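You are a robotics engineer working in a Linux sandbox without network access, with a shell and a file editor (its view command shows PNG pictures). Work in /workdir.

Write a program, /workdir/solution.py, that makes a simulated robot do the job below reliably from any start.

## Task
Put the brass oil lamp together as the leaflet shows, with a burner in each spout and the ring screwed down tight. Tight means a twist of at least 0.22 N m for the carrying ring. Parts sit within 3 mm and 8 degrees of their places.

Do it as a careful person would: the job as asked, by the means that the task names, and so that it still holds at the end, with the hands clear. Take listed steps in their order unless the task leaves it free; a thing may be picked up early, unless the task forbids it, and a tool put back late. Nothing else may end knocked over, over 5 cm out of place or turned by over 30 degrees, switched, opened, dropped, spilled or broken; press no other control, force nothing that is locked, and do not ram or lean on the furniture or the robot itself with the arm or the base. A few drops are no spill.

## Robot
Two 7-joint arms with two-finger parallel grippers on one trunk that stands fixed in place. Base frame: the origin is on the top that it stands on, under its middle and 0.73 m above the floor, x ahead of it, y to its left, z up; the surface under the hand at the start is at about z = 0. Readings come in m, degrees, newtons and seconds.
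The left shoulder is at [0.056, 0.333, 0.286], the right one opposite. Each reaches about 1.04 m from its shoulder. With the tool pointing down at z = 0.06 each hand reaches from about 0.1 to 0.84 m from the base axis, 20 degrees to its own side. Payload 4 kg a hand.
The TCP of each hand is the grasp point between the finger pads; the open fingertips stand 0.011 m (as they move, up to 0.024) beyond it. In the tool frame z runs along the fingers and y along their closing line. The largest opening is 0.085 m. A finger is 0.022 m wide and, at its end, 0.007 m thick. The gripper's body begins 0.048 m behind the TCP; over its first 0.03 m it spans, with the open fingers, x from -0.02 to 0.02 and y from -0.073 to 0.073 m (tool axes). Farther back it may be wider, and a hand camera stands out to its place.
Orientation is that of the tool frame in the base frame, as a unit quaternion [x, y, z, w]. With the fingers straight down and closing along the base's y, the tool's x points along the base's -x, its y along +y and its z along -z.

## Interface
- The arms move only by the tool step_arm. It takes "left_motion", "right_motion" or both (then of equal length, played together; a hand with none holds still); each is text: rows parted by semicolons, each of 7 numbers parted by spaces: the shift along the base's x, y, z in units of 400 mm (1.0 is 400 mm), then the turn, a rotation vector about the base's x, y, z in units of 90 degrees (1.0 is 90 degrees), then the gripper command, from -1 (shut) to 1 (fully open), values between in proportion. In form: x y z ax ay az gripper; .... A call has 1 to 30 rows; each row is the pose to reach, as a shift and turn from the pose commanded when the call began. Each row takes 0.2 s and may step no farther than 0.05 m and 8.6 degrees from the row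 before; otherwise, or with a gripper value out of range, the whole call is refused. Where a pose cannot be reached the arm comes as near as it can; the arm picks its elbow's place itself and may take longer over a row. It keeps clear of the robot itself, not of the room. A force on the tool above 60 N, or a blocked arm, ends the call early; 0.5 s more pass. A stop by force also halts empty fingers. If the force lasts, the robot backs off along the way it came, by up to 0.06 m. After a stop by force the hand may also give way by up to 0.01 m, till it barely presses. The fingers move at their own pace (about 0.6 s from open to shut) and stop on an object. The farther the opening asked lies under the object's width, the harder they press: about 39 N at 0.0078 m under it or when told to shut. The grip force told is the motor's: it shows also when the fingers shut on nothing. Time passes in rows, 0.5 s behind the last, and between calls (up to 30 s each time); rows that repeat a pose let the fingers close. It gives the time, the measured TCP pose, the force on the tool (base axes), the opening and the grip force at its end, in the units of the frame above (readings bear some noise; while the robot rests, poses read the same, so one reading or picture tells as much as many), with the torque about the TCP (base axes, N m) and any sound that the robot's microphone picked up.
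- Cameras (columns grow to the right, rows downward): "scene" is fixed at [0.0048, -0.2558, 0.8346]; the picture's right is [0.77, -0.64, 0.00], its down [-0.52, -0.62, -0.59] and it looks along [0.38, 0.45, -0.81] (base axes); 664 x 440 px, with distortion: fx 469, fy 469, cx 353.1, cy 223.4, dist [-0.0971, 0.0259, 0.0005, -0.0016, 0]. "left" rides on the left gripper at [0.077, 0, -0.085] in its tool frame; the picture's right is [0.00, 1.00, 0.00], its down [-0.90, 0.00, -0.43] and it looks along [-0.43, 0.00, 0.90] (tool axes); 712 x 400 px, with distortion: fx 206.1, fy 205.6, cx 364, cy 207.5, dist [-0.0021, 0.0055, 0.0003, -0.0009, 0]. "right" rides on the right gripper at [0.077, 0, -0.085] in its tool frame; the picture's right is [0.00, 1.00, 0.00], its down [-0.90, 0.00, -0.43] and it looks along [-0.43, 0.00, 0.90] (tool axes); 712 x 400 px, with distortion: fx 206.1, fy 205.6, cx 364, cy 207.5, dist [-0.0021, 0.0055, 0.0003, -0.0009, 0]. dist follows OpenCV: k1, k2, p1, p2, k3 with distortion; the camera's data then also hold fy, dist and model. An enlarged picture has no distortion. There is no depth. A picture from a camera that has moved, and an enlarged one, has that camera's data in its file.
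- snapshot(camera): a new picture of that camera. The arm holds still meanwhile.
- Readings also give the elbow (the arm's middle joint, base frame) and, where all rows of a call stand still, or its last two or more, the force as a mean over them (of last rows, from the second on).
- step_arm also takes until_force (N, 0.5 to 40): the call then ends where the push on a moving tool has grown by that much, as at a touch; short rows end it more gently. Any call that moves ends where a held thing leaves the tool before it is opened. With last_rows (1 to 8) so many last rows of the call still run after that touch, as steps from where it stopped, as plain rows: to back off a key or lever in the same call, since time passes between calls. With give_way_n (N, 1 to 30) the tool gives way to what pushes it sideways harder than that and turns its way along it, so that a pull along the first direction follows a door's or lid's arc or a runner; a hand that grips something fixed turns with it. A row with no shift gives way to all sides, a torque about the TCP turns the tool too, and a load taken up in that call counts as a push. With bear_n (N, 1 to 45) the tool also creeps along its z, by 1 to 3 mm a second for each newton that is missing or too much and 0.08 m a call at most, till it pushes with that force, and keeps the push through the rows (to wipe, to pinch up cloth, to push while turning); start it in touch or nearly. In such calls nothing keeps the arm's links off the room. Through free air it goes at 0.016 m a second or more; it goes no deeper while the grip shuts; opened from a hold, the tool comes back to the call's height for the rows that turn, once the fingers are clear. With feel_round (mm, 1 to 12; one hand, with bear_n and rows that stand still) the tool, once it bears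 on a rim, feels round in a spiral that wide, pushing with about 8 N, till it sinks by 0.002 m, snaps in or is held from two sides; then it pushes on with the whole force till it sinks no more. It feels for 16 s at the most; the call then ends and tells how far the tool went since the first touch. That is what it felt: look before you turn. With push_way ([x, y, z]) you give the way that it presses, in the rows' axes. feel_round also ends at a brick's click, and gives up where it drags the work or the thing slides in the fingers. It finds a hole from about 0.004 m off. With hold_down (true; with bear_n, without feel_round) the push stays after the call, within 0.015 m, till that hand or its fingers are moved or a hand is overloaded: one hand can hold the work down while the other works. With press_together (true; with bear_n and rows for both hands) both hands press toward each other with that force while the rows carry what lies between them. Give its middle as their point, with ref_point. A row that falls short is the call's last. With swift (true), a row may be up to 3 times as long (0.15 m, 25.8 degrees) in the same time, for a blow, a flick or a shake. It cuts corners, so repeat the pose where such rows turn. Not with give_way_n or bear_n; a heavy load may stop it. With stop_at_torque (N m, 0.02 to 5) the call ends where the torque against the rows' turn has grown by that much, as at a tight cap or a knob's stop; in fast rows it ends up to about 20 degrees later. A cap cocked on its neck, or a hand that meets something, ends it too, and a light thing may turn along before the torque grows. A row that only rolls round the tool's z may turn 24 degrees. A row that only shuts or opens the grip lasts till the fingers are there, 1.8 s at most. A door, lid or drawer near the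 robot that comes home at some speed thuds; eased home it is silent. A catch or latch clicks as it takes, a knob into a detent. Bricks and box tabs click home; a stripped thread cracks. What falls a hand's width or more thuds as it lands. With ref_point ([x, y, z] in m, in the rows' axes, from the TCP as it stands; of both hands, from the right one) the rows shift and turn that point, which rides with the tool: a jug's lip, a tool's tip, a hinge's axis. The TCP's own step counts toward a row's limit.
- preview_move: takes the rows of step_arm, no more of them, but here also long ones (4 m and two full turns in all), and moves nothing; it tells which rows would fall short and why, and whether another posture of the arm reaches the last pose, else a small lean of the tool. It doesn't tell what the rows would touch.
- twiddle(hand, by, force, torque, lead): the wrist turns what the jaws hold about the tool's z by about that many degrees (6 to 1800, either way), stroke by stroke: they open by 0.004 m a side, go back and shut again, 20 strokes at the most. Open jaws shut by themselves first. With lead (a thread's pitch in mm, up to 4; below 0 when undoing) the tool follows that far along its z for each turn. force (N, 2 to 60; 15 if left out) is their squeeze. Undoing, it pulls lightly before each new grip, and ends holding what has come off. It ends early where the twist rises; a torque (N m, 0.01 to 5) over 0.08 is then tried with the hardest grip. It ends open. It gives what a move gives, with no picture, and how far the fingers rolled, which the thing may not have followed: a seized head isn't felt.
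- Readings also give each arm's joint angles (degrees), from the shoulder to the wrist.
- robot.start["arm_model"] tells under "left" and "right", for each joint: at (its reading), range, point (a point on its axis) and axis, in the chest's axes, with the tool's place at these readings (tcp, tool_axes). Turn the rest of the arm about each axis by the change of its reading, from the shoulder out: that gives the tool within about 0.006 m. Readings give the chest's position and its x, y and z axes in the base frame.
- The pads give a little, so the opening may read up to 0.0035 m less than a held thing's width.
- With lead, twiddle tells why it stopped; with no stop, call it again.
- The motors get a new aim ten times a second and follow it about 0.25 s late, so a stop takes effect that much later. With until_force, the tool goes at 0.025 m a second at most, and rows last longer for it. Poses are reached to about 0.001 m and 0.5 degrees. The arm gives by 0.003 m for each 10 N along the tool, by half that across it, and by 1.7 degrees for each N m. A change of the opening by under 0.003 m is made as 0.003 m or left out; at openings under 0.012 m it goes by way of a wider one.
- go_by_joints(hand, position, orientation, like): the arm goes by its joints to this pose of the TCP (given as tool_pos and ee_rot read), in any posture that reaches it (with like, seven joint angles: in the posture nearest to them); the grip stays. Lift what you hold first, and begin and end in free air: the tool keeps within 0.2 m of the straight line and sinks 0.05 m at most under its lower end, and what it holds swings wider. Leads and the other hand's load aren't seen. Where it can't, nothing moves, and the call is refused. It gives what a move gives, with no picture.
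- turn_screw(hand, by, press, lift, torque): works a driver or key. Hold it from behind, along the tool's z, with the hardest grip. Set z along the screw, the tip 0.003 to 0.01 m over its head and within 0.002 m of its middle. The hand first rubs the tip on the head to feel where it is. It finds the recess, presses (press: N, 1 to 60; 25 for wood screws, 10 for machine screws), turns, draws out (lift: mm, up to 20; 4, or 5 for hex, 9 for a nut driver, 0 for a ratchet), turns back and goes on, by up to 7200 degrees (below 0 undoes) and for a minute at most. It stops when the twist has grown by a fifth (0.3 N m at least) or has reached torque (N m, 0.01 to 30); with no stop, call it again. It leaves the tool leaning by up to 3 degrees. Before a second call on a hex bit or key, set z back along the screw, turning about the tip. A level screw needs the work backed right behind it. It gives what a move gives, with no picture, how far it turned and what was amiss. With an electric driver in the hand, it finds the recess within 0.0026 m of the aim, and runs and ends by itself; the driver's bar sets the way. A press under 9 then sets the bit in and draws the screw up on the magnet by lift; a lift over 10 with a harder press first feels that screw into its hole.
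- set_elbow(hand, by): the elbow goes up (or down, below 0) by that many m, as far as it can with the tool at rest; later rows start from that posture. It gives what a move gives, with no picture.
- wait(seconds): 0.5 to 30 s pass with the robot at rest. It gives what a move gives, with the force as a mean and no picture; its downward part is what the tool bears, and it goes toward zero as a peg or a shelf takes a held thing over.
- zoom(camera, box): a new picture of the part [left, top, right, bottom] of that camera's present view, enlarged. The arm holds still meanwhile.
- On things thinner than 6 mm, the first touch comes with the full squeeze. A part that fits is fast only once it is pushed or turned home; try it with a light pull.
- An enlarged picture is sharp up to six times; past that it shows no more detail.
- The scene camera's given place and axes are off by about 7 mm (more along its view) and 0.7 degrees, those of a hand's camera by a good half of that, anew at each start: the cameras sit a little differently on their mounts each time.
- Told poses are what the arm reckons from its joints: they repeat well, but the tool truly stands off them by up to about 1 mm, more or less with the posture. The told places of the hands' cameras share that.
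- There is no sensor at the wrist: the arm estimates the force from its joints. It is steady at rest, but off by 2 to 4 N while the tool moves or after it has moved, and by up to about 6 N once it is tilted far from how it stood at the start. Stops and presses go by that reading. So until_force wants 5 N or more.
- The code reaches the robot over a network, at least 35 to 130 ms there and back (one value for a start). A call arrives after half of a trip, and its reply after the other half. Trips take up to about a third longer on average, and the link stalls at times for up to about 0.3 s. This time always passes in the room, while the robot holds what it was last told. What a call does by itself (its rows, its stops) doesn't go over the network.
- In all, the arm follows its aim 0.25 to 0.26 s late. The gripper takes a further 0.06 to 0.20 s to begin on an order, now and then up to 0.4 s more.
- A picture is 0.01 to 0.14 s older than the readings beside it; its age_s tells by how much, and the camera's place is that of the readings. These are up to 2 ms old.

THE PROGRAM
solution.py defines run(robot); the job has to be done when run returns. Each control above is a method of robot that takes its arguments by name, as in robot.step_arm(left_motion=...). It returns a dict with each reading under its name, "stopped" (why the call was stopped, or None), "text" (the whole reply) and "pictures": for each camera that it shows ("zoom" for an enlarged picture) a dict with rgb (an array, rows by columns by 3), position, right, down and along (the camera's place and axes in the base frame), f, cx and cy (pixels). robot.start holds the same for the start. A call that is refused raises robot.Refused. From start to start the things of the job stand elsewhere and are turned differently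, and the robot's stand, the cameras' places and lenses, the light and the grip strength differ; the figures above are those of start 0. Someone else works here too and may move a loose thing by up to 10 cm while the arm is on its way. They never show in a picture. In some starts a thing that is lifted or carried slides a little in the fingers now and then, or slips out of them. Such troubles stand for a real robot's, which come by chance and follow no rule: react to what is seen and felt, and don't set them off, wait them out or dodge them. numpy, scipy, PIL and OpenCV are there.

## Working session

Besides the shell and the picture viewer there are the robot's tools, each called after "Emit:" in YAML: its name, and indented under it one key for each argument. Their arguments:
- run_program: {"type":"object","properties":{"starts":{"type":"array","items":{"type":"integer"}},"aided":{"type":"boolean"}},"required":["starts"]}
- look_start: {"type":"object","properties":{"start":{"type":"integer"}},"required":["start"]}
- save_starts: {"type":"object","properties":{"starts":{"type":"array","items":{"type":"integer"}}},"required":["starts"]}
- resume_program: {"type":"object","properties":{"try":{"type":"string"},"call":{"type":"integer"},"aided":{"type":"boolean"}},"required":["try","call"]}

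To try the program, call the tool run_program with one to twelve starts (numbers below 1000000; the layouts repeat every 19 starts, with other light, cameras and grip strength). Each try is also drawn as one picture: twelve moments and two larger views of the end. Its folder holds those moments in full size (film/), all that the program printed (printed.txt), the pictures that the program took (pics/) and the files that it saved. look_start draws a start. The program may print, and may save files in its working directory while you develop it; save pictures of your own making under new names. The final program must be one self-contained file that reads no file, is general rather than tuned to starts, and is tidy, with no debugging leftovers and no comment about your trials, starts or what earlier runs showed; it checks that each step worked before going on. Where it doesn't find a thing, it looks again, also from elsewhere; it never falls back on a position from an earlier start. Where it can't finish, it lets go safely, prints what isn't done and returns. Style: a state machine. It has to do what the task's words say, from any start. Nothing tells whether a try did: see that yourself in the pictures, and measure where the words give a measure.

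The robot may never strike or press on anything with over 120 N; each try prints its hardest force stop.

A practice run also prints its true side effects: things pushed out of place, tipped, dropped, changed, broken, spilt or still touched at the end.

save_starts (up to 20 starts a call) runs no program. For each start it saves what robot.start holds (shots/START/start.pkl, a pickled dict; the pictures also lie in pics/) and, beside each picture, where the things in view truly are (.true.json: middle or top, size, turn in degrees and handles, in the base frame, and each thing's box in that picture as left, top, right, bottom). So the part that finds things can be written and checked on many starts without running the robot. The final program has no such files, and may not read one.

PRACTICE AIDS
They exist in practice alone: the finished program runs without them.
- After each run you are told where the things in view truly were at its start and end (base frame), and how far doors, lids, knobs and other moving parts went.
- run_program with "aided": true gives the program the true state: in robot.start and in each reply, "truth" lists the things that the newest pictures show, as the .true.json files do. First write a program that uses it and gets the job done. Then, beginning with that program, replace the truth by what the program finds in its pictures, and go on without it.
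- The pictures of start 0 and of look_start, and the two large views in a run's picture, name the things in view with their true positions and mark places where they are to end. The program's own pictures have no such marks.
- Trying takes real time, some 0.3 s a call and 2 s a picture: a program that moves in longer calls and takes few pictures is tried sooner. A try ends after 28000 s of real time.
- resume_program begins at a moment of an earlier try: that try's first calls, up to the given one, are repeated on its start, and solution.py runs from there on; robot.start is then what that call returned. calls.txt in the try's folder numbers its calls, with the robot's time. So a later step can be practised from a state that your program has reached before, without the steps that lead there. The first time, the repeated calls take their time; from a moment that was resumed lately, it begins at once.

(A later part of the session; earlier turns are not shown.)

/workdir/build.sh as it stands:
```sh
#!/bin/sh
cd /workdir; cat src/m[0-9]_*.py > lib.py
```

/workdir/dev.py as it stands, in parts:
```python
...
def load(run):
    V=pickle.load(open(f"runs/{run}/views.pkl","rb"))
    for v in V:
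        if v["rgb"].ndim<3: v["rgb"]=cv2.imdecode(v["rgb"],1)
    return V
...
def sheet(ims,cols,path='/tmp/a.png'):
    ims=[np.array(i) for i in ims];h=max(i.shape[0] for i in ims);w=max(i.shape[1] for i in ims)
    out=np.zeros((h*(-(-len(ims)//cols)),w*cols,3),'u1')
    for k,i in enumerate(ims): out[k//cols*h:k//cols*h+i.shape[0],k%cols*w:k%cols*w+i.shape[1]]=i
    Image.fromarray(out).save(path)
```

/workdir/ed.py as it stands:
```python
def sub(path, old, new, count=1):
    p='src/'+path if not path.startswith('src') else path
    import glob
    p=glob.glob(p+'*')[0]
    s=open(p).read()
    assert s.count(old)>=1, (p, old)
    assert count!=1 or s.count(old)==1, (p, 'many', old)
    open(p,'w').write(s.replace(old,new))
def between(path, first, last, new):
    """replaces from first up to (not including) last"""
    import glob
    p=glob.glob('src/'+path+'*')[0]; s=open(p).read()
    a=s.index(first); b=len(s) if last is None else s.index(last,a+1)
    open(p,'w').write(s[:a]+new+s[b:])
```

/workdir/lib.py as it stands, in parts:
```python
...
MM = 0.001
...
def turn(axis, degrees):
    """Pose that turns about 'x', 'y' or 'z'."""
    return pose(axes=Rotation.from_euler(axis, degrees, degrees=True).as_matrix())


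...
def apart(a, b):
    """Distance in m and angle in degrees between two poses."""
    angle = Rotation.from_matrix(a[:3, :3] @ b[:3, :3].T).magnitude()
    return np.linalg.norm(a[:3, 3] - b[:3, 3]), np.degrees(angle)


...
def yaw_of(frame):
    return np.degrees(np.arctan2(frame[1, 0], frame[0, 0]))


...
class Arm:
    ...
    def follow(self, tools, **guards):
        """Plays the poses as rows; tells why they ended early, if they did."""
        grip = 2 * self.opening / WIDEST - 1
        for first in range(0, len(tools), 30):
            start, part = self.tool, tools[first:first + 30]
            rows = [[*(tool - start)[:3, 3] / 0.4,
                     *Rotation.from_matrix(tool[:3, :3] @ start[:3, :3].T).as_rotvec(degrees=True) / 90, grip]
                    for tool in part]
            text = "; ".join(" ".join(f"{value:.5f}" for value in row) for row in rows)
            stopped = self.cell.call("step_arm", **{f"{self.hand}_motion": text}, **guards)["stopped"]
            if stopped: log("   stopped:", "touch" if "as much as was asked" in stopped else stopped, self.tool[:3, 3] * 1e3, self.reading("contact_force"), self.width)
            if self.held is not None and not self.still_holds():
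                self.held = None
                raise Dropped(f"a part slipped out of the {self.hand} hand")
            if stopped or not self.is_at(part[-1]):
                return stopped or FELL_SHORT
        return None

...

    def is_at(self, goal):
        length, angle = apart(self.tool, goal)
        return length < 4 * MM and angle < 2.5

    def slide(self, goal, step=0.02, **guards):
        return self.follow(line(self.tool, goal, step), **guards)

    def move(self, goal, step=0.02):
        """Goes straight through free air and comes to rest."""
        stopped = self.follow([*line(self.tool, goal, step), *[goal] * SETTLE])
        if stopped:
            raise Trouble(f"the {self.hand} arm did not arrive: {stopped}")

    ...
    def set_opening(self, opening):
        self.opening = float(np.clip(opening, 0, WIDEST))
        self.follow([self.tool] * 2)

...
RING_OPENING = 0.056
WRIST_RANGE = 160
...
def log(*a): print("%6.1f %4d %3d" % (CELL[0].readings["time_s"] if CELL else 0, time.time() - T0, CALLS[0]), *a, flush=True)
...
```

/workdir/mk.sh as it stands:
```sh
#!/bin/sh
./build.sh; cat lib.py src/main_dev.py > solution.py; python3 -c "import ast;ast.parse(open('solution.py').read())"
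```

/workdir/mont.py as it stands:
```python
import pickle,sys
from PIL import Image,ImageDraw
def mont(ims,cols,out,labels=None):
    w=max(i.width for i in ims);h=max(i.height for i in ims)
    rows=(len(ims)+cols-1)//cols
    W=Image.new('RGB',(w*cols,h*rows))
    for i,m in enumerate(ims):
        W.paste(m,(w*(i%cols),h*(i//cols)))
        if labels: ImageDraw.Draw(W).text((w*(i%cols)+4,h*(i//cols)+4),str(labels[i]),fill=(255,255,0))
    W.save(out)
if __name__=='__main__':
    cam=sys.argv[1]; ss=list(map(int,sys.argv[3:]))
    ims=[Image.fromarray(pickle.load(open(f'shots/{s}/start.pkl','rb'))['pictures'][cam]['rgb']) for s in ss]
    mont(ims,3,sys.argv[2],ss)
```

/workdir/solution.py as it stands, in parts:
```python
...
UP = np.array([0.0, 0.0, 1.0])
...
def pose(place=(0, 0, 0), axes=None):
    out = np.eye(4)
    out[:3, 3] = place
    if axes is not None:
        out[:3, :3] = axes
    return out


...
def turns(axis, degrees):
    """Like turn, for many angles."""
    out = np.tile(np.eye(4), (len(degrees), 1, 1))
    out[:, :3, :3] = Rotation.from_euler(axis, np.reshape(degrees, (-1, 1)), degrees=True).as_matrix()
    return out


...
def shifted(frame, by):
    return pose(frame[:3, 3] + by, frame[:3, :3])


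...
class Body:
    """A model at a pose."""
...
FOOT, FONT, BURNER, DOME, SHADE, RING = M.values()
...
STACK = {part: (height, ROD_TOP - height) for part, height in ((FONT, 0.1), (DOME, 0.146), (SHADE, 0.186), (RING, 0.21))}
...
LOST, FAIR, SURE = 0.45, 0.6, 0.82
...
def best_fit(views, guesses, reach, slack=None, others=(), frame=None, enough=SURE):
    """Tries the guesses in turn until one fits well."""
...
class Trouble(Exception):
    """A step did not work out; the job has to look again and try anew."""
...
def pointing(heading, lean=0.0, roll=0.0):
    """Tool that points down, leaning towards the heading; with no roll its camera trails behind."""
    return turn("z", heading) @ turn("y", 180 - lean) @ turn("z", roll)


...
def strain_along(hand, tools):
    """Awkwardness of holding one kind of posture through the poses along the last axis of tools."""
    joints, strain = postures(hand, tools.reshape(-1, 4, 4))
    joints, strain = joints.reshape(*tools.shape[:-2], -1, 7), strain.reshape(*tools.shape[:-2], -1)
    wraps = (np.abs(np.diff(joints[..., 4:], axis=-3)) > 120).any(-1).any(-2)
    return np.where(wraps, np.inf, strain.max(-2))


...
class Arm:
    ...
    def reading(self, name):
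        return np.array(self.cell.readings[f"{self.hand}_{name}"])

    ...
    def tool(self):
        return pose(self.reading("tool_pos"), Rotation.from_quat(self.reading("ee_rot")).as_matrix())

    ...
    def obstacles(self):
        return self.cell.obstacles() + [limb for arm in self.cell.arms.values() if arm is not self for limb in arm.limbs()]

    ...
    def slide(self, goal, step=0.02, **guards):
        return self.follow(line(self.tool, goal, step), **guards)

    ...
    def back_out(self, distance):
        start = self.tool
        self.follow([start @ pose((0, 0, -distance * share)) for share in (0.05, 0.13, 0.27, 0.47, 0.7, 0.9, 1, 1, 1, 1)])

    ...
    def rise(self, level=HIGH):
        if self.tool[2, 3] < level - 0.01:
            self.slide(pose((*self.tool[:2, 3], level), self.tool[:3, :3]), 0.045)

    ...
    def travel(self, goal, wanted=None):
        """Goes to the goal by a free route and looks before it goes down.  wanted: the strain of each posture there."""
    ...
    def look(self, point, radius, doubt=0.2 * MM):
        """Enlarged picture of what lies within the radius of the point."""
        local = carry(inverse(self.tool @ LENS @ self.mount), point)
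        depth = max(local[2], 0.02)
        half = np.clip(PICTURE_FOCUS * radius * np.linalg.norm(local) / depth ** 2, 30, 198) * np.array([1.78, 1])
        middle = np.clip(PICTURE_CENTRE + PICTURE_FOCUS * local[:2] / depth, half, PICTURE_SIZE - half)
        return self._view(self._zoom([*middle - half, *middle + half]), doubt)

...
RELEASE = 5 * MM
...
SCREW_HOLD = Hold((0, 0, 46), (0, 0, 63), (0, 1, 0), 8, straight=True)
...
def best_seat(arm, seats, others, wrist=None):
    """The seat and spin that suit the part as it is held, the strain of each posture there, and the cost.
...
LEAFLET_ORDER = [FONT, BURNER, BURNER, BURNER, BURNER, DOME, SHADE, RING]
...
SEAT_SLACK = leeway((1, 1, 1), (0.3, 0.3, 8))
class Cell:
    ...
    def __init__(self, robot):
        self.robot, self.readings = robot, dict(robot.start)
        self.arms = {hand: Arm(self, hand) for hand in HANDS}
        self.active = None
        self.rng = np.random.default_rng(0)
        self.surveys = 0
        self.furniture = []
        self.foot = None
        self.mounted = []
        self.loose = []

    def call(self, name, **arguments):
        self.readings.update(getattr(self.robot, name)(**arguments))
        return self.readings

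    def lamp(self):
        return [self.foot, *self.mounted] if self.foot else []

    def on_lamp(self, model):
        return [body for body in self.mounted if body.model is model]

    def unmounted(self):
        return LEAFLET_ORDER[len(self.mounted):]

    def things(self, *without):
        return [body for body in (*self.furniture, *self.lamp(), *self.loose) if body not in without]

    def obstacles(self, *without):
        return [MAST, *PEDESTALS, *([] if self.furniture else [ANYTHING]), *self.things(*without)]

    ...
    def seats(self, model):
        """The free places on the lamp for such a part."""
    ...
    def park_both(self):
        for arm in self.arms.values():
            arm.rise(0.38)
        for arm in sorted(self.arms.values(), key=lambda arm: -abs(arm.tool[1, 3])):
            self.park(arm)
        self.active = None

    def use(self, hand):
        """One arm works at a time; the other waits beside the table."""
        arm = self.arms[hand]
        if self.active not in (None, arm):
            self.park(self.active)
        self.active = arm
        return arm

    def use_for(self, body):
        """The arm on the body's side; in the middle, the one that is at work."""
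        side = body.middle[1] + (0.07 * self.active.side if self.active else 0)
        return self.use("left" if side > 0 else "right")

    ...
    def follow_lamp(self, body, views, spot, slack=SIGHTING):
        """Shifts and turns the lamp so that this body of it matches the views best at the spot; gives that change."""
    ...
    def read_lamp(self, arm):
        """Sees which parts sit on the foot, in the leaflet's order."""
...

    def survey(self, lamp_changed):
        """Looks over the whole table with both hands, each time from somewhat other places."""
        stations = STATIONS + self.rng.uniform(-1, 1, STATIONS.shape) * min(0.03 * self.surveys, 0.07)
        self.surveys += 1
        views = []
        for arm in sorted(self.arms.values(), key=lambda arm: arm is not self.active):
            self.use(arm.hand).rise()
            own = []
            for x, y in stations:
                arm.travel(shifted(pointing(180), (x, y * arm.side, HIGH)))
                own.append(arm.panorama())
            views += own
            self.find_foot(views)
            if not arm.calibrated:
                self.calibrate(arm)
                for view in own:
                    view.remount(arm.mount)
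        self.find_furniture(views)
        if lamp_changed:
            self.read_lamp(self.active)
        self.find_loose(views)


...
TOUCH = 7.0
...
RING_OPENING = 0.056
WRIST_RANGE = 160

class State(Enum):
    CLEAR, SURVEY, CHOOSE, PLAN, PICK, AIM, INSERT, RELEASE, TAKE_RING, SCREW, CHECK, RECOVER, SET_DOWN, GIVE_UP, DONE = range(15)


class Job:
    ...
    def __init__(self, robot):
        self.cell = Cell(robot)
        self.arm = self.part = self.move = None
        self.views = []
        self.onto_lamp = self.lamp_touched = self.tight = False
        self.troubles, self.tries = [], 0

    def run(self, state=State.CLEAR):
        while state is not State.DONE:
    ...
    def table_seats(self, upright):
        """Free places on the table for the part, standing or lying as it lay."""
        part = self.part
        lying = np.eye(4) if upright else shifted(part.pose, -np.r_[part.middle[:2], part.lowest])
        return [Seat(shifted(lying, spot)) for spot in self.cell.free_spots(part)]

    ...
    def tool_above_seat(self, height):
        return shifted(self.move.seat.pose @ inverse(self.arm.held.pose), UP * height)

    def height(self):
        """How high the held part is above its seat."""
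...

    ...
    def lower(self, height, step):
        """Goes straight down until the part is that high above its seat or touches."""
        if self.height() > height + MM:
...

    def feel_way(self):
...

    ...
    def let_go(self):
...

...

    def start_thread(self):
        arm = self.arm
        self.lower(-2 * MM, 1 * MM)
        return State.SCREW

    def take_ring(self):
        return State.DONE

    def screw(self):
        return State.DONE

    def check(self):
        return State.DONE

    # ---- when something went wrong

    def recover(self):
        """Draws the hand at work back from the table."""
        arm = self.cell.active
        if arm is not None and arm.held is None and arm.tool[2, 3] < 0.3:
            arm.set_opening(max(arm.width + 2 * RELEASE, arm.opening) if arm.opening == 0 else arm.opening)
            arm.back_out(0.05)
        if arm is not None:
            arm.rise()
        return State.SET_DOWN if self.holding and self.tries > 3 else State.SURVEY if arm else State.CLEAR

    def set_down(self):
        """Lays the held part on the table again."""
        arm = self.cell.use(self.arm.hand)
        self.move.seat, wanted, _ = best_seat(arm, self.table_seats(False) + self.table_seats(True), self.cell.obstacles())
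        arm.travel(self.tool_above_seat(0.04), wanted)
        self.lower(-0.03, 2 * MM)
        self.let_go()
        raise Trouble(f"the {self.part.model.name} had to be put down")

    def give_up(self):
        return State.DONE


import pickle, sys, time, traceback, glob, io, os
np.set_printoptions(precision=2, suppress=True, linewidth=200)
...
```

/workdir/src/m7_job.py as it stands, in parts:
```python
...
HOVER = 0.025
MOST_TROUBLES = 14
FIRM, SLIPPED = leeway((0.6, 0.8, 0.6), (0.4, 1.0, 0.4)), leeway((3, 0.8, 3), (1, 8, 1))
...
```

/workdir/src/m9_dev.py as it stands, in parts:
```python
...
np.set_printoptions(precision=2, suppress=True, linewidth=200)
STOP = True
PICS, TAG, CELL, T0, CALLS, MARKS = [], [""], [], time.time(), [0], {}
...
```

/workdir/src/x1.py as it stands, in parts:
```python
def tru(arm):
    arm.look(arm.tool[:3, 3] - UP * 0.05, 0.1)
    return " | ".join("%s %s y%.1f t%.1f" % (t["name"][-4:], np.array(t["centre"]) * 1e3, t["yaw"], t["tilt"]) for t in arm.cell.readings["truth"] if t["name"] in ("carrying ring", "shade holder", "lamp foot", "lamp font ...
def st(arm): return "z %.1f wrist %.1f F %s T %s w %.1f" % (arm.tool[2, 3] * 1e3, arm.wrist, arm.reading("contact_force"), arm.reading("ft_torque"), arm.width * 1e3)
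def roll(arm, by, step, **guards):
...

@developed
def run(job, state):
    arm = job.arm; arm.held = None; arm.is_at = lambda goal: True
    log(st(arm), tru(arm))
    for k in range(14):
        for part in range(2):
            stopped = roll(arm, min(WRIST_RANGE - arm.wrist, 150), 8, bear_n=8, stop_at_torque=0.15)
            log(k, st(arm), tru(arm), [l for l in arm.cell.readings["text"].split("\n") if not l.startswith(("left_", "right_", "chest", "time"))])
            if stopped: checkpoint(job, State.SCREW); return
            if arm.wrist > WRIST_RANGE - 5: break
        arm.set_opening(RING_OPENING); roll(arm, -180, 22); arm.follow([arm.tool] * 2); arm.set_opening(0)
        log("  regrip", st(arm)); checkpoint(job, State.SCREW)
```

```bash
cd /workdir; python3 - <<'E'
from ed import *
sub('m4','''            if stopped or not self.is_at(part[-1]):
''','''            length, angle = apart(self.tool, part[-1])
            if stopped or angle > 3 or (length > 4 * MM and "bear_n" not in guards):
''')
between('m4','    def is_at(','    def slide','')
sub('x1','; arm.is_at = lambda goal: True','')
sub('x1','''log(k, st(arm), tru(arm), [l for l in arm.cell.readings["text"].split("\\n") if not l.startswith(("left_", "right_", "chest", "time"))])''','''log(k, st(arm), [l for l in arm.cell.readings["text"].split("\\n") if not l.startswith(("left_", "right_", "chest", "time", "left joints"))], tru(arm))''')
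sub('x1','for part in range(2):','for part in range(2 - bool(k)):')
sub('x1','min(WRIST_RANGE - arm.wrist, 150)','180 if k else 140')
sub('x1','arm.set_opening(RING_OPENING); roll(arm, -180, 22); arm.follow([arm.tool] * 2); arm.set_opening(0)','''here = arm.tool; arm.set_opening(RING_OPENING); roll(arm, -180, 22); arm.move(here @ turn("z", 180)); arm.set_opening(0)''')
sub('x1',''' if t["name"] in ("carrying ring", "shade holder", "lamp foot", "lamp font"))''',''' if t["name"] in ("carrying ring", "shade holder", "lamp foot"))''')
E
./build.sh; cat lib.py src/x1.py > solution.py
```

```text
(no output)
```

Emit:
resume_program:
  try: "023_start0"
  call: 409
  aided: true

```text
start 0: the program ran to its end; ended at 678 s after 5 calls; force stops 0; side effects: velon ring is still touched; picture: runs/025_start0/film.png
truly, at the start (base frame, m): lamp foot middle [0.395, 0.141, 0.111], turned -68.0 degrees; lamp font middle [0.315, 0.383, 0.039], turned -50.0 degrees; wick burner middle [0.387, 0.028, 0.017], turned -94.0 degrees; wick burner middle [0.167, -0.033, 0.017], turned 49.0 degrees; wick burner middle [0.34, -0.008, 0.023], turned -90.0 degrees; wick burner middle [0.34, -0.06, 0.023], turned -90.0 degrees; font dome middle [0.503, 0.41, 0.036], turned 105.0 degrees; shade holder middle [0.395, -0.09, 0.04], turned 93.0 degrees; carrying ring middle [0.301, -0.157, 0.013], turned 84.0 degrees; burner board middle [0.385, -0.06, 0.013], turned -90.0 degrees; pegged board middle [0.385, 0.36, 0.013], turned -90.0 degrees; lamp leaflet middle [0.606, 0.15, 0.133], turned -90.0 degrees
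truly, at the end (base frame, m): lamp foot middle [0.395, 0.141, 0.111], turned -68.0 degrees; lamp font middle [0.395, 0.141, 0.123], turned 18.0 degrees; wick burner middle [0.416, 0.078, 0.141], turned -43.0 degrees; wick burner middle [0.333, 0.121, 0.141], turned 124.0 degrees; wick burner middle [0.376, 0.204, 0.141], turned -3.0 degrees; wick burner middle [0.458, 0.161, 0.141], turned 37.0 degrees; font dome middle [0.395, 0.14, 0.166], turned 83.0 degrees; shade holder middle [0.395, 0.14, 0.21], turned 108.0 degrees; carrying ring middle [0.395, 0.141, 0.246], turned -115.0 degrees; lamp leaflet middle [0.606, 0.15, 0.133], turned -90.0 degrees; burner board middle [0.385, -0.06, 0.013], turned -90.0 degrees; pegged board middle [0.385, 0.36, 0.013], turned -90.0 degrees
end t=678 mounted=7 tight=False troubles=[]
```

```bash
cd /workdir; W=420 ./lg 025
```

```text
resumed 023_start0 670.8 670.8
 670.8 5 410 z 282.4 wrist -125.2 F [-0.6 1.9 0. ] T [-0.17 -0.06 0.03] w 8.0 foot [395. 141. 111.] y-68.0 t0.0 | lder [395. 140. 210.] y108.0 t0.0 | ring [395. 141. 246.] y90.0 t0.0
 675.1 17 412 0 z 281.7 wrist 7.3 F [-0.7 2.5 4.5] T [ 0.11 -0.17 -0.02] w 8.0 [] foot [395. 141. 111.] y-68.0 t0.0 | lder [395. 140. 210.] y108.0 t0.0 | ring [395. 141. 246.] y-50.0 t0.0
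 678.1 26 413 stopped: stopped in row 10 (left hand): the torque grew by the amount asked; the commanded pose is now the measured one [394.5 139.9 281.7] [0.3 1.1 0. ] 0.008
 678.1 26 414 0 z 281.7 wrist 66.0 F [0.3 1.1 0. ] T [ 0. 0.06 -0.09] w 8.0 ['stopped in row 10 (left hand): the torque grew by the amount asked; the commanded pose is now the measured one'] foot [395. 141. 111.] y-68.0 t0.0 | lder [395. 140. 210.] y108.0 t0.0 | ring [395. 141. 246.] y-115.0 t0.0
```

```bash
cd /workdir; python3 - <<'E'
from ed import *
sub('x1','stop_at_torque=0.15','stop_at_torque=0.35')
E
./build.sh; cat lib.py src/x1.py > solution.py
```

```text
(no output)
```

Emit:
resume_program:
  try: "023_start0"
  call: 409
  aided: true

```text
start 0: the program ran to its end; ended at 779 s after 47 calls; force stops 0; side effects: velon ring is still touched; picture: runs/026_start0/film.png
truly, at the start (base frame, m): lamp foot middle [0.395, 0.141, 0.111], turned -68.0 degrees; lamp font middle [0.315, 0.383, 0.039], turned -50.0 degrees; wick burner middle [0.387, 0.028, 0.017], turned -94.0 degrees; wick burner middle [0.167, -0.033, 0.017], turned 49.0 degrees; wick burner middle [0.34, -0.008, 0.023], turned -90.0 degrees; wick burner middle [0.34, -0.06, 0.023], turned -90.0 degrees; font dome middle [0.503, 0.41, 0.036], turned 105.0 degrees; shade holder middle [0.395, -0.09, 0.04], turned 93.0 degrees; carrying ring middle [0.301, -0.157, 0.013], turned 84.0 degrees; burner board middle [0.385, -0.06, 0.013], turned -90.0 degrees; pegged board middle [0.385, 0.36, 0.013], turned -90.0 degrees; lamp leaflet middle [0.606, 0.15, 0.133], turned -90.0 degrees
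truly, at the end (base frame, m): lamp foot middle [0.395, 0.14, 0.111], turned -67.0 degrees; lamp font middle [0.395, 0.14, 0.123], turned 19.0 degrees; wick burner middle [0.417, 0.078, 0.141], turned -42.0 degrees; wick burner middle [0.333, 0.119, 0.141], turned 125.0 degrees; wick burner middle [0.374, 0.203, 0.141], turned -2.0 degrees; wick burner middle [0.457, 0.162, 0.141], turned 39.0 degrees; font dome middle [0.395, 0.14, 0.166], turned 85.0 degrees; shade holder middle [0.395, 0.14, 0.21], turned 109.0 degrees; carrying ring middle [0.395, 0.14, 0.241], turned 72.0 degrees; lamp leaflet middle [0.606, 0.15, 0.133], turned -90.0 degrees; burner board middle [0.385, -0.06, 0.013], turned -90.0 degrees; pegged board middle [0.385, 0.36, 0.013], turned -90.0 degrees
end t=778 mounted=7 tight=False troubles=[]
```

```bash
cd /workdir; W=420 ./lg 026 | sed 's/ t0.0//g'
```

```text
resumed 023_start0 670.8 670.8
 670.8 4 410 z 282.4 wrist -125.2 F [-0.6 1.9 0. ] T [-0.17 -0.06 0.03] w 8.0 foot [395. 141. 111.] y-68.0 | lder [395. 140. 210.] y108.0 | ring [395. 141. 246.] y90.0
 675.1 16 412 0 z 281.7 wrist 7.7 F [-2.3 0.9 4.6] T [ 0.2 -0.2 -0.06] w 8.0 [] foot [395. 141. 111.] y-68.0 | lder [395. 140. 210.] y108.0 | ring [395. 141. 246.] y-50.0
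 679.8 29 414 0 z 281.5 wrist 128.1 F [-1.5 4.4 4.4] T [-0.24 0.07 -0.05] w 8.0 [] foot [395. 141. 111.] y-68.0 | lder [396. 140. 210.] y108.0 | ring [395. 141. 245.] y170.0
 687.7 37 418 regrip z 280.6 wrist -5.6 F [1.7 1.2 0.6] T [-0.01 0.11 -0.06] w 8.0
 692.9 51 420 1 z 279.8 wrist 164.6 F [-0.4 -0.6 7.9] T [0.44 0.12 0.03] w 8.0 [] foot [395. 141. 111.] y-68.0 | lder [395. 140. 210.] y108.0 | ring [395. 141. 245.] y-10.0
 700.9 58 424 regrip z 280.0 wrist 33.7 F [-0.3 1.2 -0.7] T [ 0.21 -0.06 -0.18] w 8.0
 709.4 82 426 2 z 279.3 wrist 175.0 F [ 1.7 -0.7 6.7] T [ 0.24 0.08 -0.07] w 8.0 [] foot [395. 141. 111.] y-68.0 | lder [395. 140. 210.] y108.0 | ring [395. 141. 244.] y170.0
 717.8 90 430 regrip z 280.1 wrist 32.3 F [-0.8 -0.5 1.2] T [ 0.04 -0.15 -0.19] w 8.0
 726.6 116 432 3 z 279.5 wrist 174.2 F [-1.6 -1.9 8.9] T [ 0.37 0.04 -0.05] w 8.0 [] foot [395. 141. 111.] y-68.0 | lder [396. 140. 210.] y108.0 | ring [395. 141. 244.] y-11.0
 734.9 126 436 regrip z 280.0 wrist 25.2 F [ 1. -1.8 0.5] T [ 0.04 0.12 -0.09] w 8.0
 740.5 145 438 4 z 279.4 wrist 171.9 F [-0.4 -1.5 4.8] T [ 0.16 0.21 -0.01] w 8.0 [] foot [395. 141. 111.] y-68.0 | lder [396. 140. 210.] y108.0 | ring [395. 141. 243.] y169.0
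 748.4 153 442 regrip z 278.6 wrist 26.7 F [ 1.5 -1.3 1.1] T [ 0.21 0.26 -0.05] w 8.0
 753.6 170 444 5 z 278.0 wrist 172.6 F [ 1.8 -2.3 9.4] T [0.24 0.21 0.01] w 8.0 [] foot [395. 141. 111.] y-68.0 | lder [396. 140. 210.] y108.0 | ring [395. 141. 242.] y-11.0
 761.9 179 448 regrip z 277.9 wrist 29.2 F [-0.7 -3.9 1.5] T [ 0.18 -0.25 0.02] w 8.0
 767.2 197 450 6 z 277.1 wrist 173.7 F [-4. 1.5 10.6] T [ 0.01 -0.05 -0.02] w 8.0 [] foot [396. 141. 111.] y-69.0 | lder [396. 140. 210.] y108.0 | ring [396. 141. 242.] y169.0
 775.3 206 454 regrip z 277.6 wrist 25.8 F [ 1.2 -0.1 -0.3] T [ 0.2 0.15 -0.03] w 8.0
 778.6 215 455 stopped: stopped in row 14 (left hand): the torque grew by the amount asked; the commanded pose is now the measured one [394.9 140.8 277.2] [-1.9 -1.1 0.4] 0.008
 778.6 216 456 7 z 277.2 wrist 98.7 F [-1.9 -1.1 0.4] T [-0.02 -0.27 -0.47] w 8.0 ['stopped in row 14 (left hand): the torque grew by the amount asked; the commanded pose is now the measured one'] foot [395. 140. 111.] y-67.0 | lder [395. 140. 210.] y109.0 | ring [395. 140. 241.] y72.0
```

```bash
cd /workdir; python3 - <<'E'
s=open('src/x1.py').read();s=s[:s.index('@developed')]+'''
@developed
def run(job, state):
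    arm = job.arm
    log(st(arm), tru(arm))
    roll(arm, 70, 8, bear_n=8)
    for k in range(22):
        stopped = roll(arm, 3, 1.5); arm.follow([arm.tool] * 2)
        log(k, "%.1f" % yaw_of(arm.tool), st(arm), [l for l in arm.cell.readings["text"].split("\\n") if not l.startswith(("left_", "right_", "chest", "time", "left joints"))], tru(arm))
        if k == 11:
            arm.set_opening(0.016); log("open", "%.1f" % yaw_of(arm.tool), st(arm)); arm.set_opening(0); log("shut", st(arm))
'''
open('src/x2.py','w').write(s)
E
cat lib.py src/x2.py > solution.py;  echo "026_start0 454 SCREW" > resume.txt
```

```text
(no output)
```

Emit:
resume_program:
  try: "026_start0"
  call: 454
  aided: true

```text
start 0: the program ran to its end; ended at 830 s after 70 calls; force stops 0; side effects: velon ring is still touched; picture: runs/027_start0/film.png
truly, at the start (base frame, m): lamp foot middle [0.395, 0.141, 0.111], turned -68.0 degrees; lamp font middle [0.315, 0.383, 0.039], turned -50.0 degrees; wick burner middle [0.387, 0.028, 0.017], turned -94.0 degrees; wick burner middle [0.167, -0.033, 0.017], turned 49.0 degrees; wick burner middle [0.34, -0.008, 0.023], turned -90.0 degrees; wick burner middle [0.34, -0.06, 0.023], turned -90.0 degrees; font dome middle [0.503, 0.41, 0.036], turned 105.0 degrees; shade holder middle [0.395, -0.09, 0.04], turned 93.0 degrees; carrying ring middle [0.301, -0.157, 0.013], turned 84.0 degrees; burner board middle [0.385, -0.06, 0.013], turned -90.0 degrees; pegged board middle [0.385, 0.36, 0.013], turned -90.0 degrees; lamp leaflet middle [0.606, 0.15, 0.133], turned -90.0 degrees
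truly, at the end (base frame, m): lamp foot middle [0.395, 0.14, 0.111], turned -86.0 degrees; lamp font middle [0.395, 0.14, 0.123], turned 0.0 degrees; wick burner middle [0.394, 0.074, 0.141], turned -43.0 degrees; wick burner middle [0.329, 0.14, 0.141], turned 105.0 degrees; wick burner middle [0.44, 0.212, 0.008], turned -88.0 degrees; wick burner middle [0.461, 0.14, 0.141], turned 14.0 degrees; font dome middle [0.395, 0.14, 0.166], turned 65.0 degrees; shade holder middle [0.395, 0.14, 0.21], turned 89.0 degrees; carrying ring middle [0.395, 0.14, 0.241], turned 35.0 degrees; lamp leaflet middle [0.606, 0.15, 0.133], turned -90.0 degrees; burner board middle [0.385, -0.06, 0.013], turned -90.0 degrees; pegged board middle [0.385, 0.36, 0.013], turned -90.0 degrees
end t=829 mounted=7 tight=False troubles=[]
```

```bash
cd /workdir; W=420 ./lg 027 | sed 's/ t0.0//g; s/\[39[0-9. ]*\] //g; s/wrist [-0-9.]* //' | cut -d' ' -f5-
```

```text
z 277.6 F [ 1.2 -0.1 -0.3] T [ 0.2 0.15 -0.03] w 8.0 foot y-69.0 | lder y108.0 | ring y169.0
0 -84.5 z 277.3 F [-2.4 -0.6 7.6] T [ 0.43 -0.54 -0.13] w 8.0 [] foot y-69.0 | lder y108.0 | ring y96.0
1 -87.2 z 277.3 F [-0.1 0.7 7.1] T [ 0.24 -0.27 0.05] w 8.0 [] foot y-69.0 | lder y108.0 | ring y93.0
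2 -90.2 z 277.3 F [-0.9 2.3 9. ] T [ 0.12 -0.32 0.05] w 8.0 [] foot y-69.0 | lder y108.0 | ring y90.0
3 -93.4 z 277.2 F [0. 1.8 7.7] T [ 0.09 -0.14 0.05] w 8.0 [] foot y-69.0 | lder y108.0 | ring y87.0
4 -96.0 z 277.2 F [0. 0.2 7.4] T [ 0.26 -0.11 0.11] w 8.0 [] foot y-69.0 | lder y107.0 | ring y85.0
5 -99.0 z 277.2 F [-1. 1.5 6.4] T [ 0.15 -0.23 0.1 ] w 8.0 [] foot y-69.0 | lder y107.0 | ring y82.0
6 -102.1 z 277.2 F [0.1 0.6 7.2] T [ 0.33 -0.08 0.21] w 8.0 [] foot y-69.0 | lder y107.0 | ring y79.0
7 -105.0 z 277.2 F [-0.3 1.7 8.1] T [ 0.16 -0.12 0.26] w 8.0 [] foot y-69.0 | lder y107.0 | ring y76.0
8 -107.8 z 277.2 F [0.6 1.7 6.3] T [-0.09 0.03 0.31] w 8.0 [] foot y-69.0 | lder y107.0 | ring y73.0
9 -110.5 z 277.2 F [-0.3 1.3 6.5] T [-0.06 -0.06 0.33] w 8.0 [] foot y-69.0 | lder y107.0 | ring y71.0
10 -113.7 z 277.2 F [0.4 1.2 6.9] T [0.22 0.01 0.36] w 8.3 [] foot y-69.0 | lder y107.0 | ring y68.0
11 -116.4 z 277.2 F [0.9 1.6 6.5] T [0. 0.05 0.44] w 8.3 [] foot y-69.0 | lder y107.0 | ring y65.0
open -116.7 z 277.2 F [-0.1 -1.1 0.3] T [ 0.16 -0.16 -0.15] w 16.3
shut z 277.2 F [-0.5 -0.7 0.8] T [ 0.16 -0.16 0.12] w 8.0
12 -119.2 z 277.2 F [-0.9 0.9 8.2] T [ 0.06 -0.05 0.51] w 8.3 [] foot y-69.0 | lder y107.0 | ring y62.0
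13 -122.3 z 277.2 F [-1. 0. 8.1] T [ 0.23 -0.07 0.49] w 8.3 [] foot y-69.0 | lder y107.0 | ring y60.0
14 -125.1 z 277.2 F [-1.8 -0.4 8.4] T [ 0.24 -0.13 0.67] w 9.3 [] foot y-69.0 | lder y107.0 | ring y58.0
15 -128.2 z 277.0 F [-0.3 2.1 8.3] T [-0.09 0.05 0.77] w 9.6 [] foot y-69.0 | lder y107.0 | ring y57.0
16 -130.8 z 277.0 F [0.1 0.6 7.4] T [-0.01 0.14 0.76] w 9.9 [] foot y-69.0 | lder y106.0 | ring y55.0
17 -134.8 z 276.5 F [-1.1 0.6 6.3] T [ 0.13 -0.03 0.19] w 8.0 [] foot y-78.0 | lder y98.0 | ring y46.0
18 -137.1 z 276.5 F [-1.5 -1.2 5.9] T [ 0.3 -0.19 0.61] w 9.0 [] foot y-78.0 | lder y98.0 | ring y45.0
19 -140.2 z 276.5 F [-0.8 0.6 6. ] T [ 0.01 -0.18 0.61] w 9.6 [] foot y-78.0 | lder y98.0 | ring y45.0
20 -142.9 z 276.4 F [-0.8 0.4 7.4] T [ 0.05 -0.19 0.75] w 10.2 [] foot y-78.0 | lder y98.0 | ring y44.0
21 -146.5 z 276.3 F [ 0. -0.2 4.1] T [0.22 0.05 0.6 ] w 8.3 [] foot y-86.0 | lder y89.0 | ring y35.0
```

```bash
cd /workdir
python3 - <<'E'
from ed import *
between('m7','    def start_thread(self):',None,'''    def start_thread(self):
        """Sets the ring on the rod's thread.  From then on it counts as part of the lamp."""
        for _ in range(3):
            self.lower(-2 * MM, 1 * MM)
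            if self.height() < 8 * MM:
                self.part.pose, self.arm.held = self.arm.load.pose, None
                self.cell.mounted.append(self.part)
                return self.begin_screwing()
            self.feel_way()
        raise Trouble("the ring did not find the thread")

    def take_ring(self):
        """Grips the ring again where it sits on the rod."""
        (ring,) = self.cell.on_lamp(RING)
        arm = self.arm = self.cell.use_for(ring)
        arm.set_opening(RING_OPENING)
        grips = ring.pose @ SCREW_HOLD.grips(np.zeros(2), np.arange(2), np.full(2, 12 * MM), np.zeros(2))
        grip = grips[strain_along(arm.hand, grips[:, None]).min(1).argmin()]
        arm.travel(shifted(grip, UP * 0.05))
        view = arm.look(ring.middle, 0.05)
        grip = self.cell.follow_lamp(ring, [view], ring.middle, SEAT_SLACK) @ grip
        if arm.slide(grip, 3 * MM, until_force=TOUCH):
            raise Trouble("the fingers did not get round the ring")
        self.grip_ring()
        return self.begin_screwing()

    def begin_screwing(self):
        self.ring_axis, self.ring_turned, self.idle_twists = self.arm.tool[:2, 3], 0.0, []
        return State.SCREW

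    def grip_ring(self):
        self.arm.set_opening(0)
        if abs(self.arm.width - SCREW_HOLD.width * MM) > 3 * MM:
            raise Trouble("the fingers did not get round the ring")

    def regrip_ring(self):
        """Takes the ring anew, half a turn farther back."""
        arm, start = self.arm, self.arm.tool
        arm.set_opening(RING_OPENING)
        arm.follow([arm.tool @ turn("z", -angle) for angle in np.linspace(20, 180, 9)])
        arm.move(pose((*self.ring_axis, start[2, 3])) @ pointing(yaw_of(start)))
        self.grip_ring()

    def turn_ring(self, by, step, **guards):
        """Turns the ring clockwise while pressing on it, which keeps the foot from turning along."""
        arm, start, (ring,) = self.arm, self.arm.tool, self.cell.on_lamp(RING)
        angles = np.linspace(0, by, int(by / step) + 2)[1:]
        stopped = arm.follow([*pose(start[:3, 3]) @ turns("z", -angles) @ pose(axes=start[:3, :3])], **guards)
        turned = (yaw_of(start) - yaw_of(arm.tool) + 30) % 360 - 30
        self.ring_turned += turned
        ring.pose = shifted(ring.pose, UP * (arm.tool - start)[2, 3]) @ turn("z", -turned)
        log("   turned %.0f  total %.0f z %.1f wrist %.0f" % (turned, self.ring_turned, arm.tool[2, 3] * 1e3, arm.wrist), arm.reading("contact_force"), arm.reading("ft_torque"), arm.width)
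        return stopped

    def screw(self):
        """One stroke."""
        arm = self.arm
        if self.ring_turned > MOST_TURNS * 360:
            raise Trouble("the ring does not draw down")
        if arm.wrist > 30:
            self.regrip_ring()
        if self.turn_ring(np.clip(130 - arm.wrist, 30, 200), 7, bear_n=12, stop_at_torque=0.3):
            return State.TIGHTEN
        self.idle_twists.append(arm.reading("ft_torque")[2])
        return State.SCREW

    def tighten(self):
        """Goes on in small steps and reads the twist at rest after each."""
        arm, twists = self.arm, [0.0]
        if arm.wrist > 100:
            self.regrip_ring()
        idle = np.clip(np.median(self.idle_twists or [0]), -0.1, 0.15)
        arm.follow([arm.tool] * 8, bear_n=20)
        while len(twists) < 10 or (max(twists[-2:]) > 0.12 and len(twists) < 25):
            if self.turn_ring(3, 2):
                raise Trouble("the ring cannot be turned any farther")
            twists.append(arm.reading("ft_torque")[2] - idle)
            if min(twists[-2:]) > TWIST:
                arm.set_opening(RING_OPENING)
                arm.back_out(0.07)
                self.tight = True
                return State.CHECK
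        return State.SCREW

    def check(self):
        cell = self.cell
        cell.read_lamp(cell.active)
        if self.faults():
            raise Trouble("; ".join(self.faults()))
        cell.park_both()
        return State.DONE

    def faults(self):
        """What is not done, as far as is known."""
        cell = self.cell
        faults = [f"a {model.name} is not on the lamp" for model in cell.unmounted()]
        faults += ["the shade holder is not in line with the spouts" for shade in cell.on_lamp(SHADE) if not cell.in_line(shade, 7)]
        faults += ["the ring is not screwed down tight" for ring in cell.on_lamp(RING)
                   if not self.tight or cell.height_over_seat(ring) > 2.5 * MM]
        return faults

    # ---- when something went wrong

    def draw_back(self):
        """Takes the hand at work away from the table."""
        arm = self.cell.active
        if arm.held is None and arm.tool[2, 3] < 0.3:
            if arm.opening == 0:
                arm.set_opening(arm.width + 2 * RELEASE)
            arm.back_out(0.05)
        arm.rise()

    def put_down(self):
        """Lays the held part on the table again."""
        arm = self.cell.use(self.arm.hand)
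        self.move.seat, wanted, _ = best_seat(arm, self.table_seats(False) + self.table_seats(True), self.cell.obstacles())
        arm.travel(self.tool_above_seat(0.04), wanted)
        self.lower(-0.03, 2 * MM)
        self.let_go()

    def recover(self):
        if self.cell.active is None:
            return State.CLEAR
        self.draw_back()
        return State.SURVEY

    def set_down(self):
        self.put_down()
        raise Trouble(f"the {self.part.model.name} had to be put down")

    def give_up(self):
        steps = [self.draw_back] * bool(self.cell.active) + [self.put_down] * self.holding + [self.cell.park_both]
        for step in steps:
            with suppress(Trouble, self.cell.robot.Refused):
                step()
        print("Not done: " + "; ".join(self.faults() or ["the last check"]) + f". Last trouble, in {self.troubles[-1]}.")
        return State.DONE
''')
sub('m7','TAKE_RING, SCREW, CHECK, RECOVER, SET_DOWN, GIVE_UP, DONE = range(15)','TAKE_RING, SCREW, TIGHTEN, CHECK, RECOVER, SET_DOWN, GIVE_UP, DONE = range(16)')
sub('m7','WRIST_RANGE = 160','MOST_TURNS = 8\nTWIST = 0.34')
sub('m7','        self.troubles, self.tries = [], 0\n','        self.troubles, self.tries = [], 0\n        self.ring_axis, self.ring_turned, self.idle_twists = None, 0.0, []\n')
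sub('m6','''        return LEAFLET_ORDER[len(self.mounted):]
''','''        return [model for k, model in enumerate(LEAFLET_ORDER) if LEAFLET_ORDER[:k].count(model) >= len(self.on_lamp(model))]

    def in_line(self, shade, degrees):
        return abs((yaw_of(shade.pose) - yaw_of(self.mounted[0].pose) + 45) % 90 - 45) < degrees

    def height_over_seat(self, part):
        return (part.pose - self.foot.pose)[2, 3] - STACK[part.model][0]
''')
between('m6','        self.mounted = []\n        for model in dict','    def survey','''        self.mounted = []
        for model in dict.fromkeys(LEAFLET_ORDER):
            known = [body for body in before if body.model is model]
            for seat in self.seats(model):
                others = self.lamp() + [body for body in before if body.model is not model and body.model in self.unmounted()]
                spins = np.arange(0, 360 / model.folds, 12) if model.folds else [0]
                rises = (0, 4 * MM) if model is RING else [0]
                guesses = [Body(model, shifted(seat.pose, UP * rise) @ turn("z", spin)) for rise in rises for spin in spins]
                body, agrees = best_fit(views, (known if model.folds else []) + guesses, 4 * MM, SEAT_SLACK, others, enough=0.75)
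                log("   on lamp?", model.name, "%.2f" % agrees, body.pose[:3, 3] * 1e3, "%.0f" % yaw_of(body.pose))
                if agrees > (LOST if any(apart(body.pose, old.pose)[0] < 0.02 for old in known) else FAIR):
                    self.mounted.append(body)
            if model is not BURNER and not self.on_lamp(model):
                break
        for shade in self.on_lamp(SHADE):
            if not self.on_lamp(RING) and not self.in_line(shade, 4):
                self.mounted.remove(shade)
                self.loose.append(shade)

''')
E
./mk.sh; echo "023_start0 406 INSERT" > resume.txt
```

```text
(no output)
```

Emit:
resume_program:
  try: "023_start0"
  call: 406
  aided: true

```text
start 0: the program ran to its end; ended at 820 s after 61 calls; force stops 0; side effects: none; picture: runs/028_start0/film.png
truly, at the start (base frame, m): lamp foot middle [0.395, 0.141, 0.111], turned -68.0 degrees; lamp font middle [0.315, 0.383, 0.039], turned -50.0 degrees; wick burner middle [0.387, 0.028, 0.017], turned -94.0 degrees; wick burner middle [0.167, -0.033, 0.017], turned 49.0 degrees; wick burner middle [0.34, -0.008, 0.023], turned -90.0 degrees; wick burner middle [0.34, -0.06, 0.023], turned -90.0 degrees; font dome middle [0.503, 0.41, 0.036], turned 105.0 degrees; shade holder middle [0.395, -0.09, 0.04], turned 93.0 degrees; carrying ring middle [0.301, -0.157, 0.013], turned 84.0 degrees; burner board middle [0.385, -0.06, 0.013], turned -90.0 degrees; pegged board middle [0.385, 0.36, 0.013], turned -90.0 degrees; lamp leaflet middle [0.606, 0.15, 0.133], turned -90.0 degrees
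truly, at the end (base frame, m): lamp foot middle [0.396, 0.141, 0.111], turned -69.0 degrees; lamp font middle [0.396, 0.141, 0.123], turned 17.0 degrees; wick burner middle [0.415, 0.079, 0.141], turned -43.0 degrees; wick burner middle [0.333, 0.122, 0.141], turned 124.0 degrees; wick burner middle [0.376, 0.204, 0.141], turned -3.0 degrees; wick burner middle [0.458, 0.161, 0.141], turned 37.0 degrees; font dome middle [0.396, 0.141, 0.166], turned 83.0 degrees; shade holder middle [0.395, 0.141, 0.21], turned 107.0 degrees; carrying ring middle [0.396, 0.141, 0.241], turned 70.0 degrees
end t=820 mounted=8 tight=True troubles=[]
```

```bash
cd /workdir; ./lg 028 '== SCREW|travel'
```

```text
resumed 023_start0 663.7 664.3
 664.3 74 406 == INSERT
 669.9 83 408 stopped: touch [394.8 141.5 282.4] [ 1.1 -0.5 -1.4] 0.008
 669.9 83 408 lower -2.0 -> 5.4 [0.3 0.59] [ 1.1 -0.5 -1.4] [ 0.09 -0.13 0.05]
 676.3 101 409 turned 200 total 200 z 281.5 wrist 64 [-1.7 1.5 12.1] [0.29 0.21 0.13] 0.008
 690.7 127 414 turned 200 total 400 z 280.8 wrist 107 [-1.3 -1.7 10.8] [0.3 0.35 0.07] 0.008
 704.4 150 419 turned 165 total 565 z 280.4 wrist 98 [-2.6 -1. 11.7] [ 0.32 -0.04 -0.02] 0.008
 718.2 175 424 turned 174 total 739 z 279.6 wrist 93 [-2.3 -3. 11.1] [ 0.03 0.03 -0.03] 0.008
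 735.4 212 429 turned 183 total 922 z 278.3 wrist 94 [-1.3 -0.8 13. ] [ 0.02 0.16 -0.07] 0.008
 749.0 239 434 turned 174 total 1096 z 277.5 wrist 92 [-1.6 0. 12.2] [ 0.05 0.08 -0.03] 0.008
 766.4 277 439 turned 180 total 1276 z 277.6 wrist 92 [-0.1 -2.3 10. ] [ 0.39 0.03 -0.01] 0.008
 783.0 311 444 stopped: stopped in row 24 (left hand): the torque grew by the amount asked; the commanded pose is now the measured one [395.1 140.6 276.1] [-0.6 -0.9 1.2]
 783.0 311 444 turned 155 total 1431 z 276.1 wrist 68 [-0.6 -0.9 1.2] [-0.1 -0.2 -0.07] 0.008
 783.0 311 444 == TIGHTEN
 786.2 319 446 turned 3 total 1434 z 276.0 wrist 70 [-5.6 -0.3 21.4] [0.31 0.02 0.06] 0.008
 787.1 322 447 turned 3 total 1437 z 276.0 wrist 73 [-3.9 -0.5 20.7] [0.38 0.25 0.07] 0.008
 788.3 324 448 turned 3 total 1440 z 275.9 wrist 76 [-3.5 1.4 21.7] [0.11 0.26 0.12] 0.008
 789.3 327 449 turned 3 total 1443 z 275.9 wrist 79 [-4. 1.5 22.1] [0.02 0.1 0.15] 0.008
 790.3 329 450 turned 3 total 1445 z 275.8 wrist 81 [-4.8 0. 18.6] [0.18 0.07 0.16] 0.008
 791.2 332 451 turned 3 total 1448 z 275.8 wrist 84 [-5.6 -0.7 20. ] [0.21 0.01 0.18] 0.008
 792.2 334 452 turned 3 total 1451 z 275.7 wrist 86 [-4.3 0.5 20.6] [0.32 0.11 0.28] 0.008
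 793.2 337 453 turned 3 total 1454 z 275.7 wrist 89 [-5.6 0.4 17.4] [ 0.18 -0.08 0.28] 0.008
 794.2 339 454 turned 3 total 1457 z 275.7 wrist 92 [-3.4 -0.7 17.6] [0.29 0.29 0.35] 0.008
 795.1 342 455 turned 3 total 1460 z 275.7 wrist 94 [-4.5 1.1 20.2] [0.13 0.14 0.42] 0.008
 799.9 347 457 == CHECK
 812.7 356 464 refit foot 0.96 0.96 [ 0.15 0.02 -0.13] 0.1 deg
 812.7 356 464 lamp [ 0.15 0.02 -0.13] 0.0 deg
 812.7 357 464 on lamp? font 0.97 [395.82 140.38 99.88] 107
 812.7 357 464 on lamp? burner 0.83 [376.2 203.6 123.55] 107
 812.7 357 464 on lamp? burner 0.80 [332.94 121.28 123.57] -163
 812.7 357 464 on lamp? burner 0.86 [415.35 77.59 124.14] -73
 812.7 357 464 on lamp? burner 0.81 [458.34 159.84 123.51] 17
 812.7 357 464 on lamp? dome 0.93 [395.33 140.22 144.99] 0
 812.7 358 464 on lamp? shade holder 0.88 [395.47 140.81 185.24] 107
 812.7 358 464 on lamp? ring 0.98 [395.82 140.49 209.69] 70
```

```bash
cd /workdir; python3 -c "
from dev import *
V=load('028_start0');print([t for t in V[-1]['truth'] if 'ring' in t['name']])"; sed -i 's/^STOP = True/STOP = False/' src/m9_dev.py; sed -i 's/^MOST_TROUBLES = 14/MOST_TROUBLES = 6/' src/m7_job.py; ./mk.sh
```

```text
[{'name': 'carrying ring', 'centre': [0.396, 0.141, 0.241], 'size': [0.044, 0.021, 0.063], 'yaw': 70.0, 'tilt': 0, 'foot_top_z': [0.21, 0.273]}]
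```

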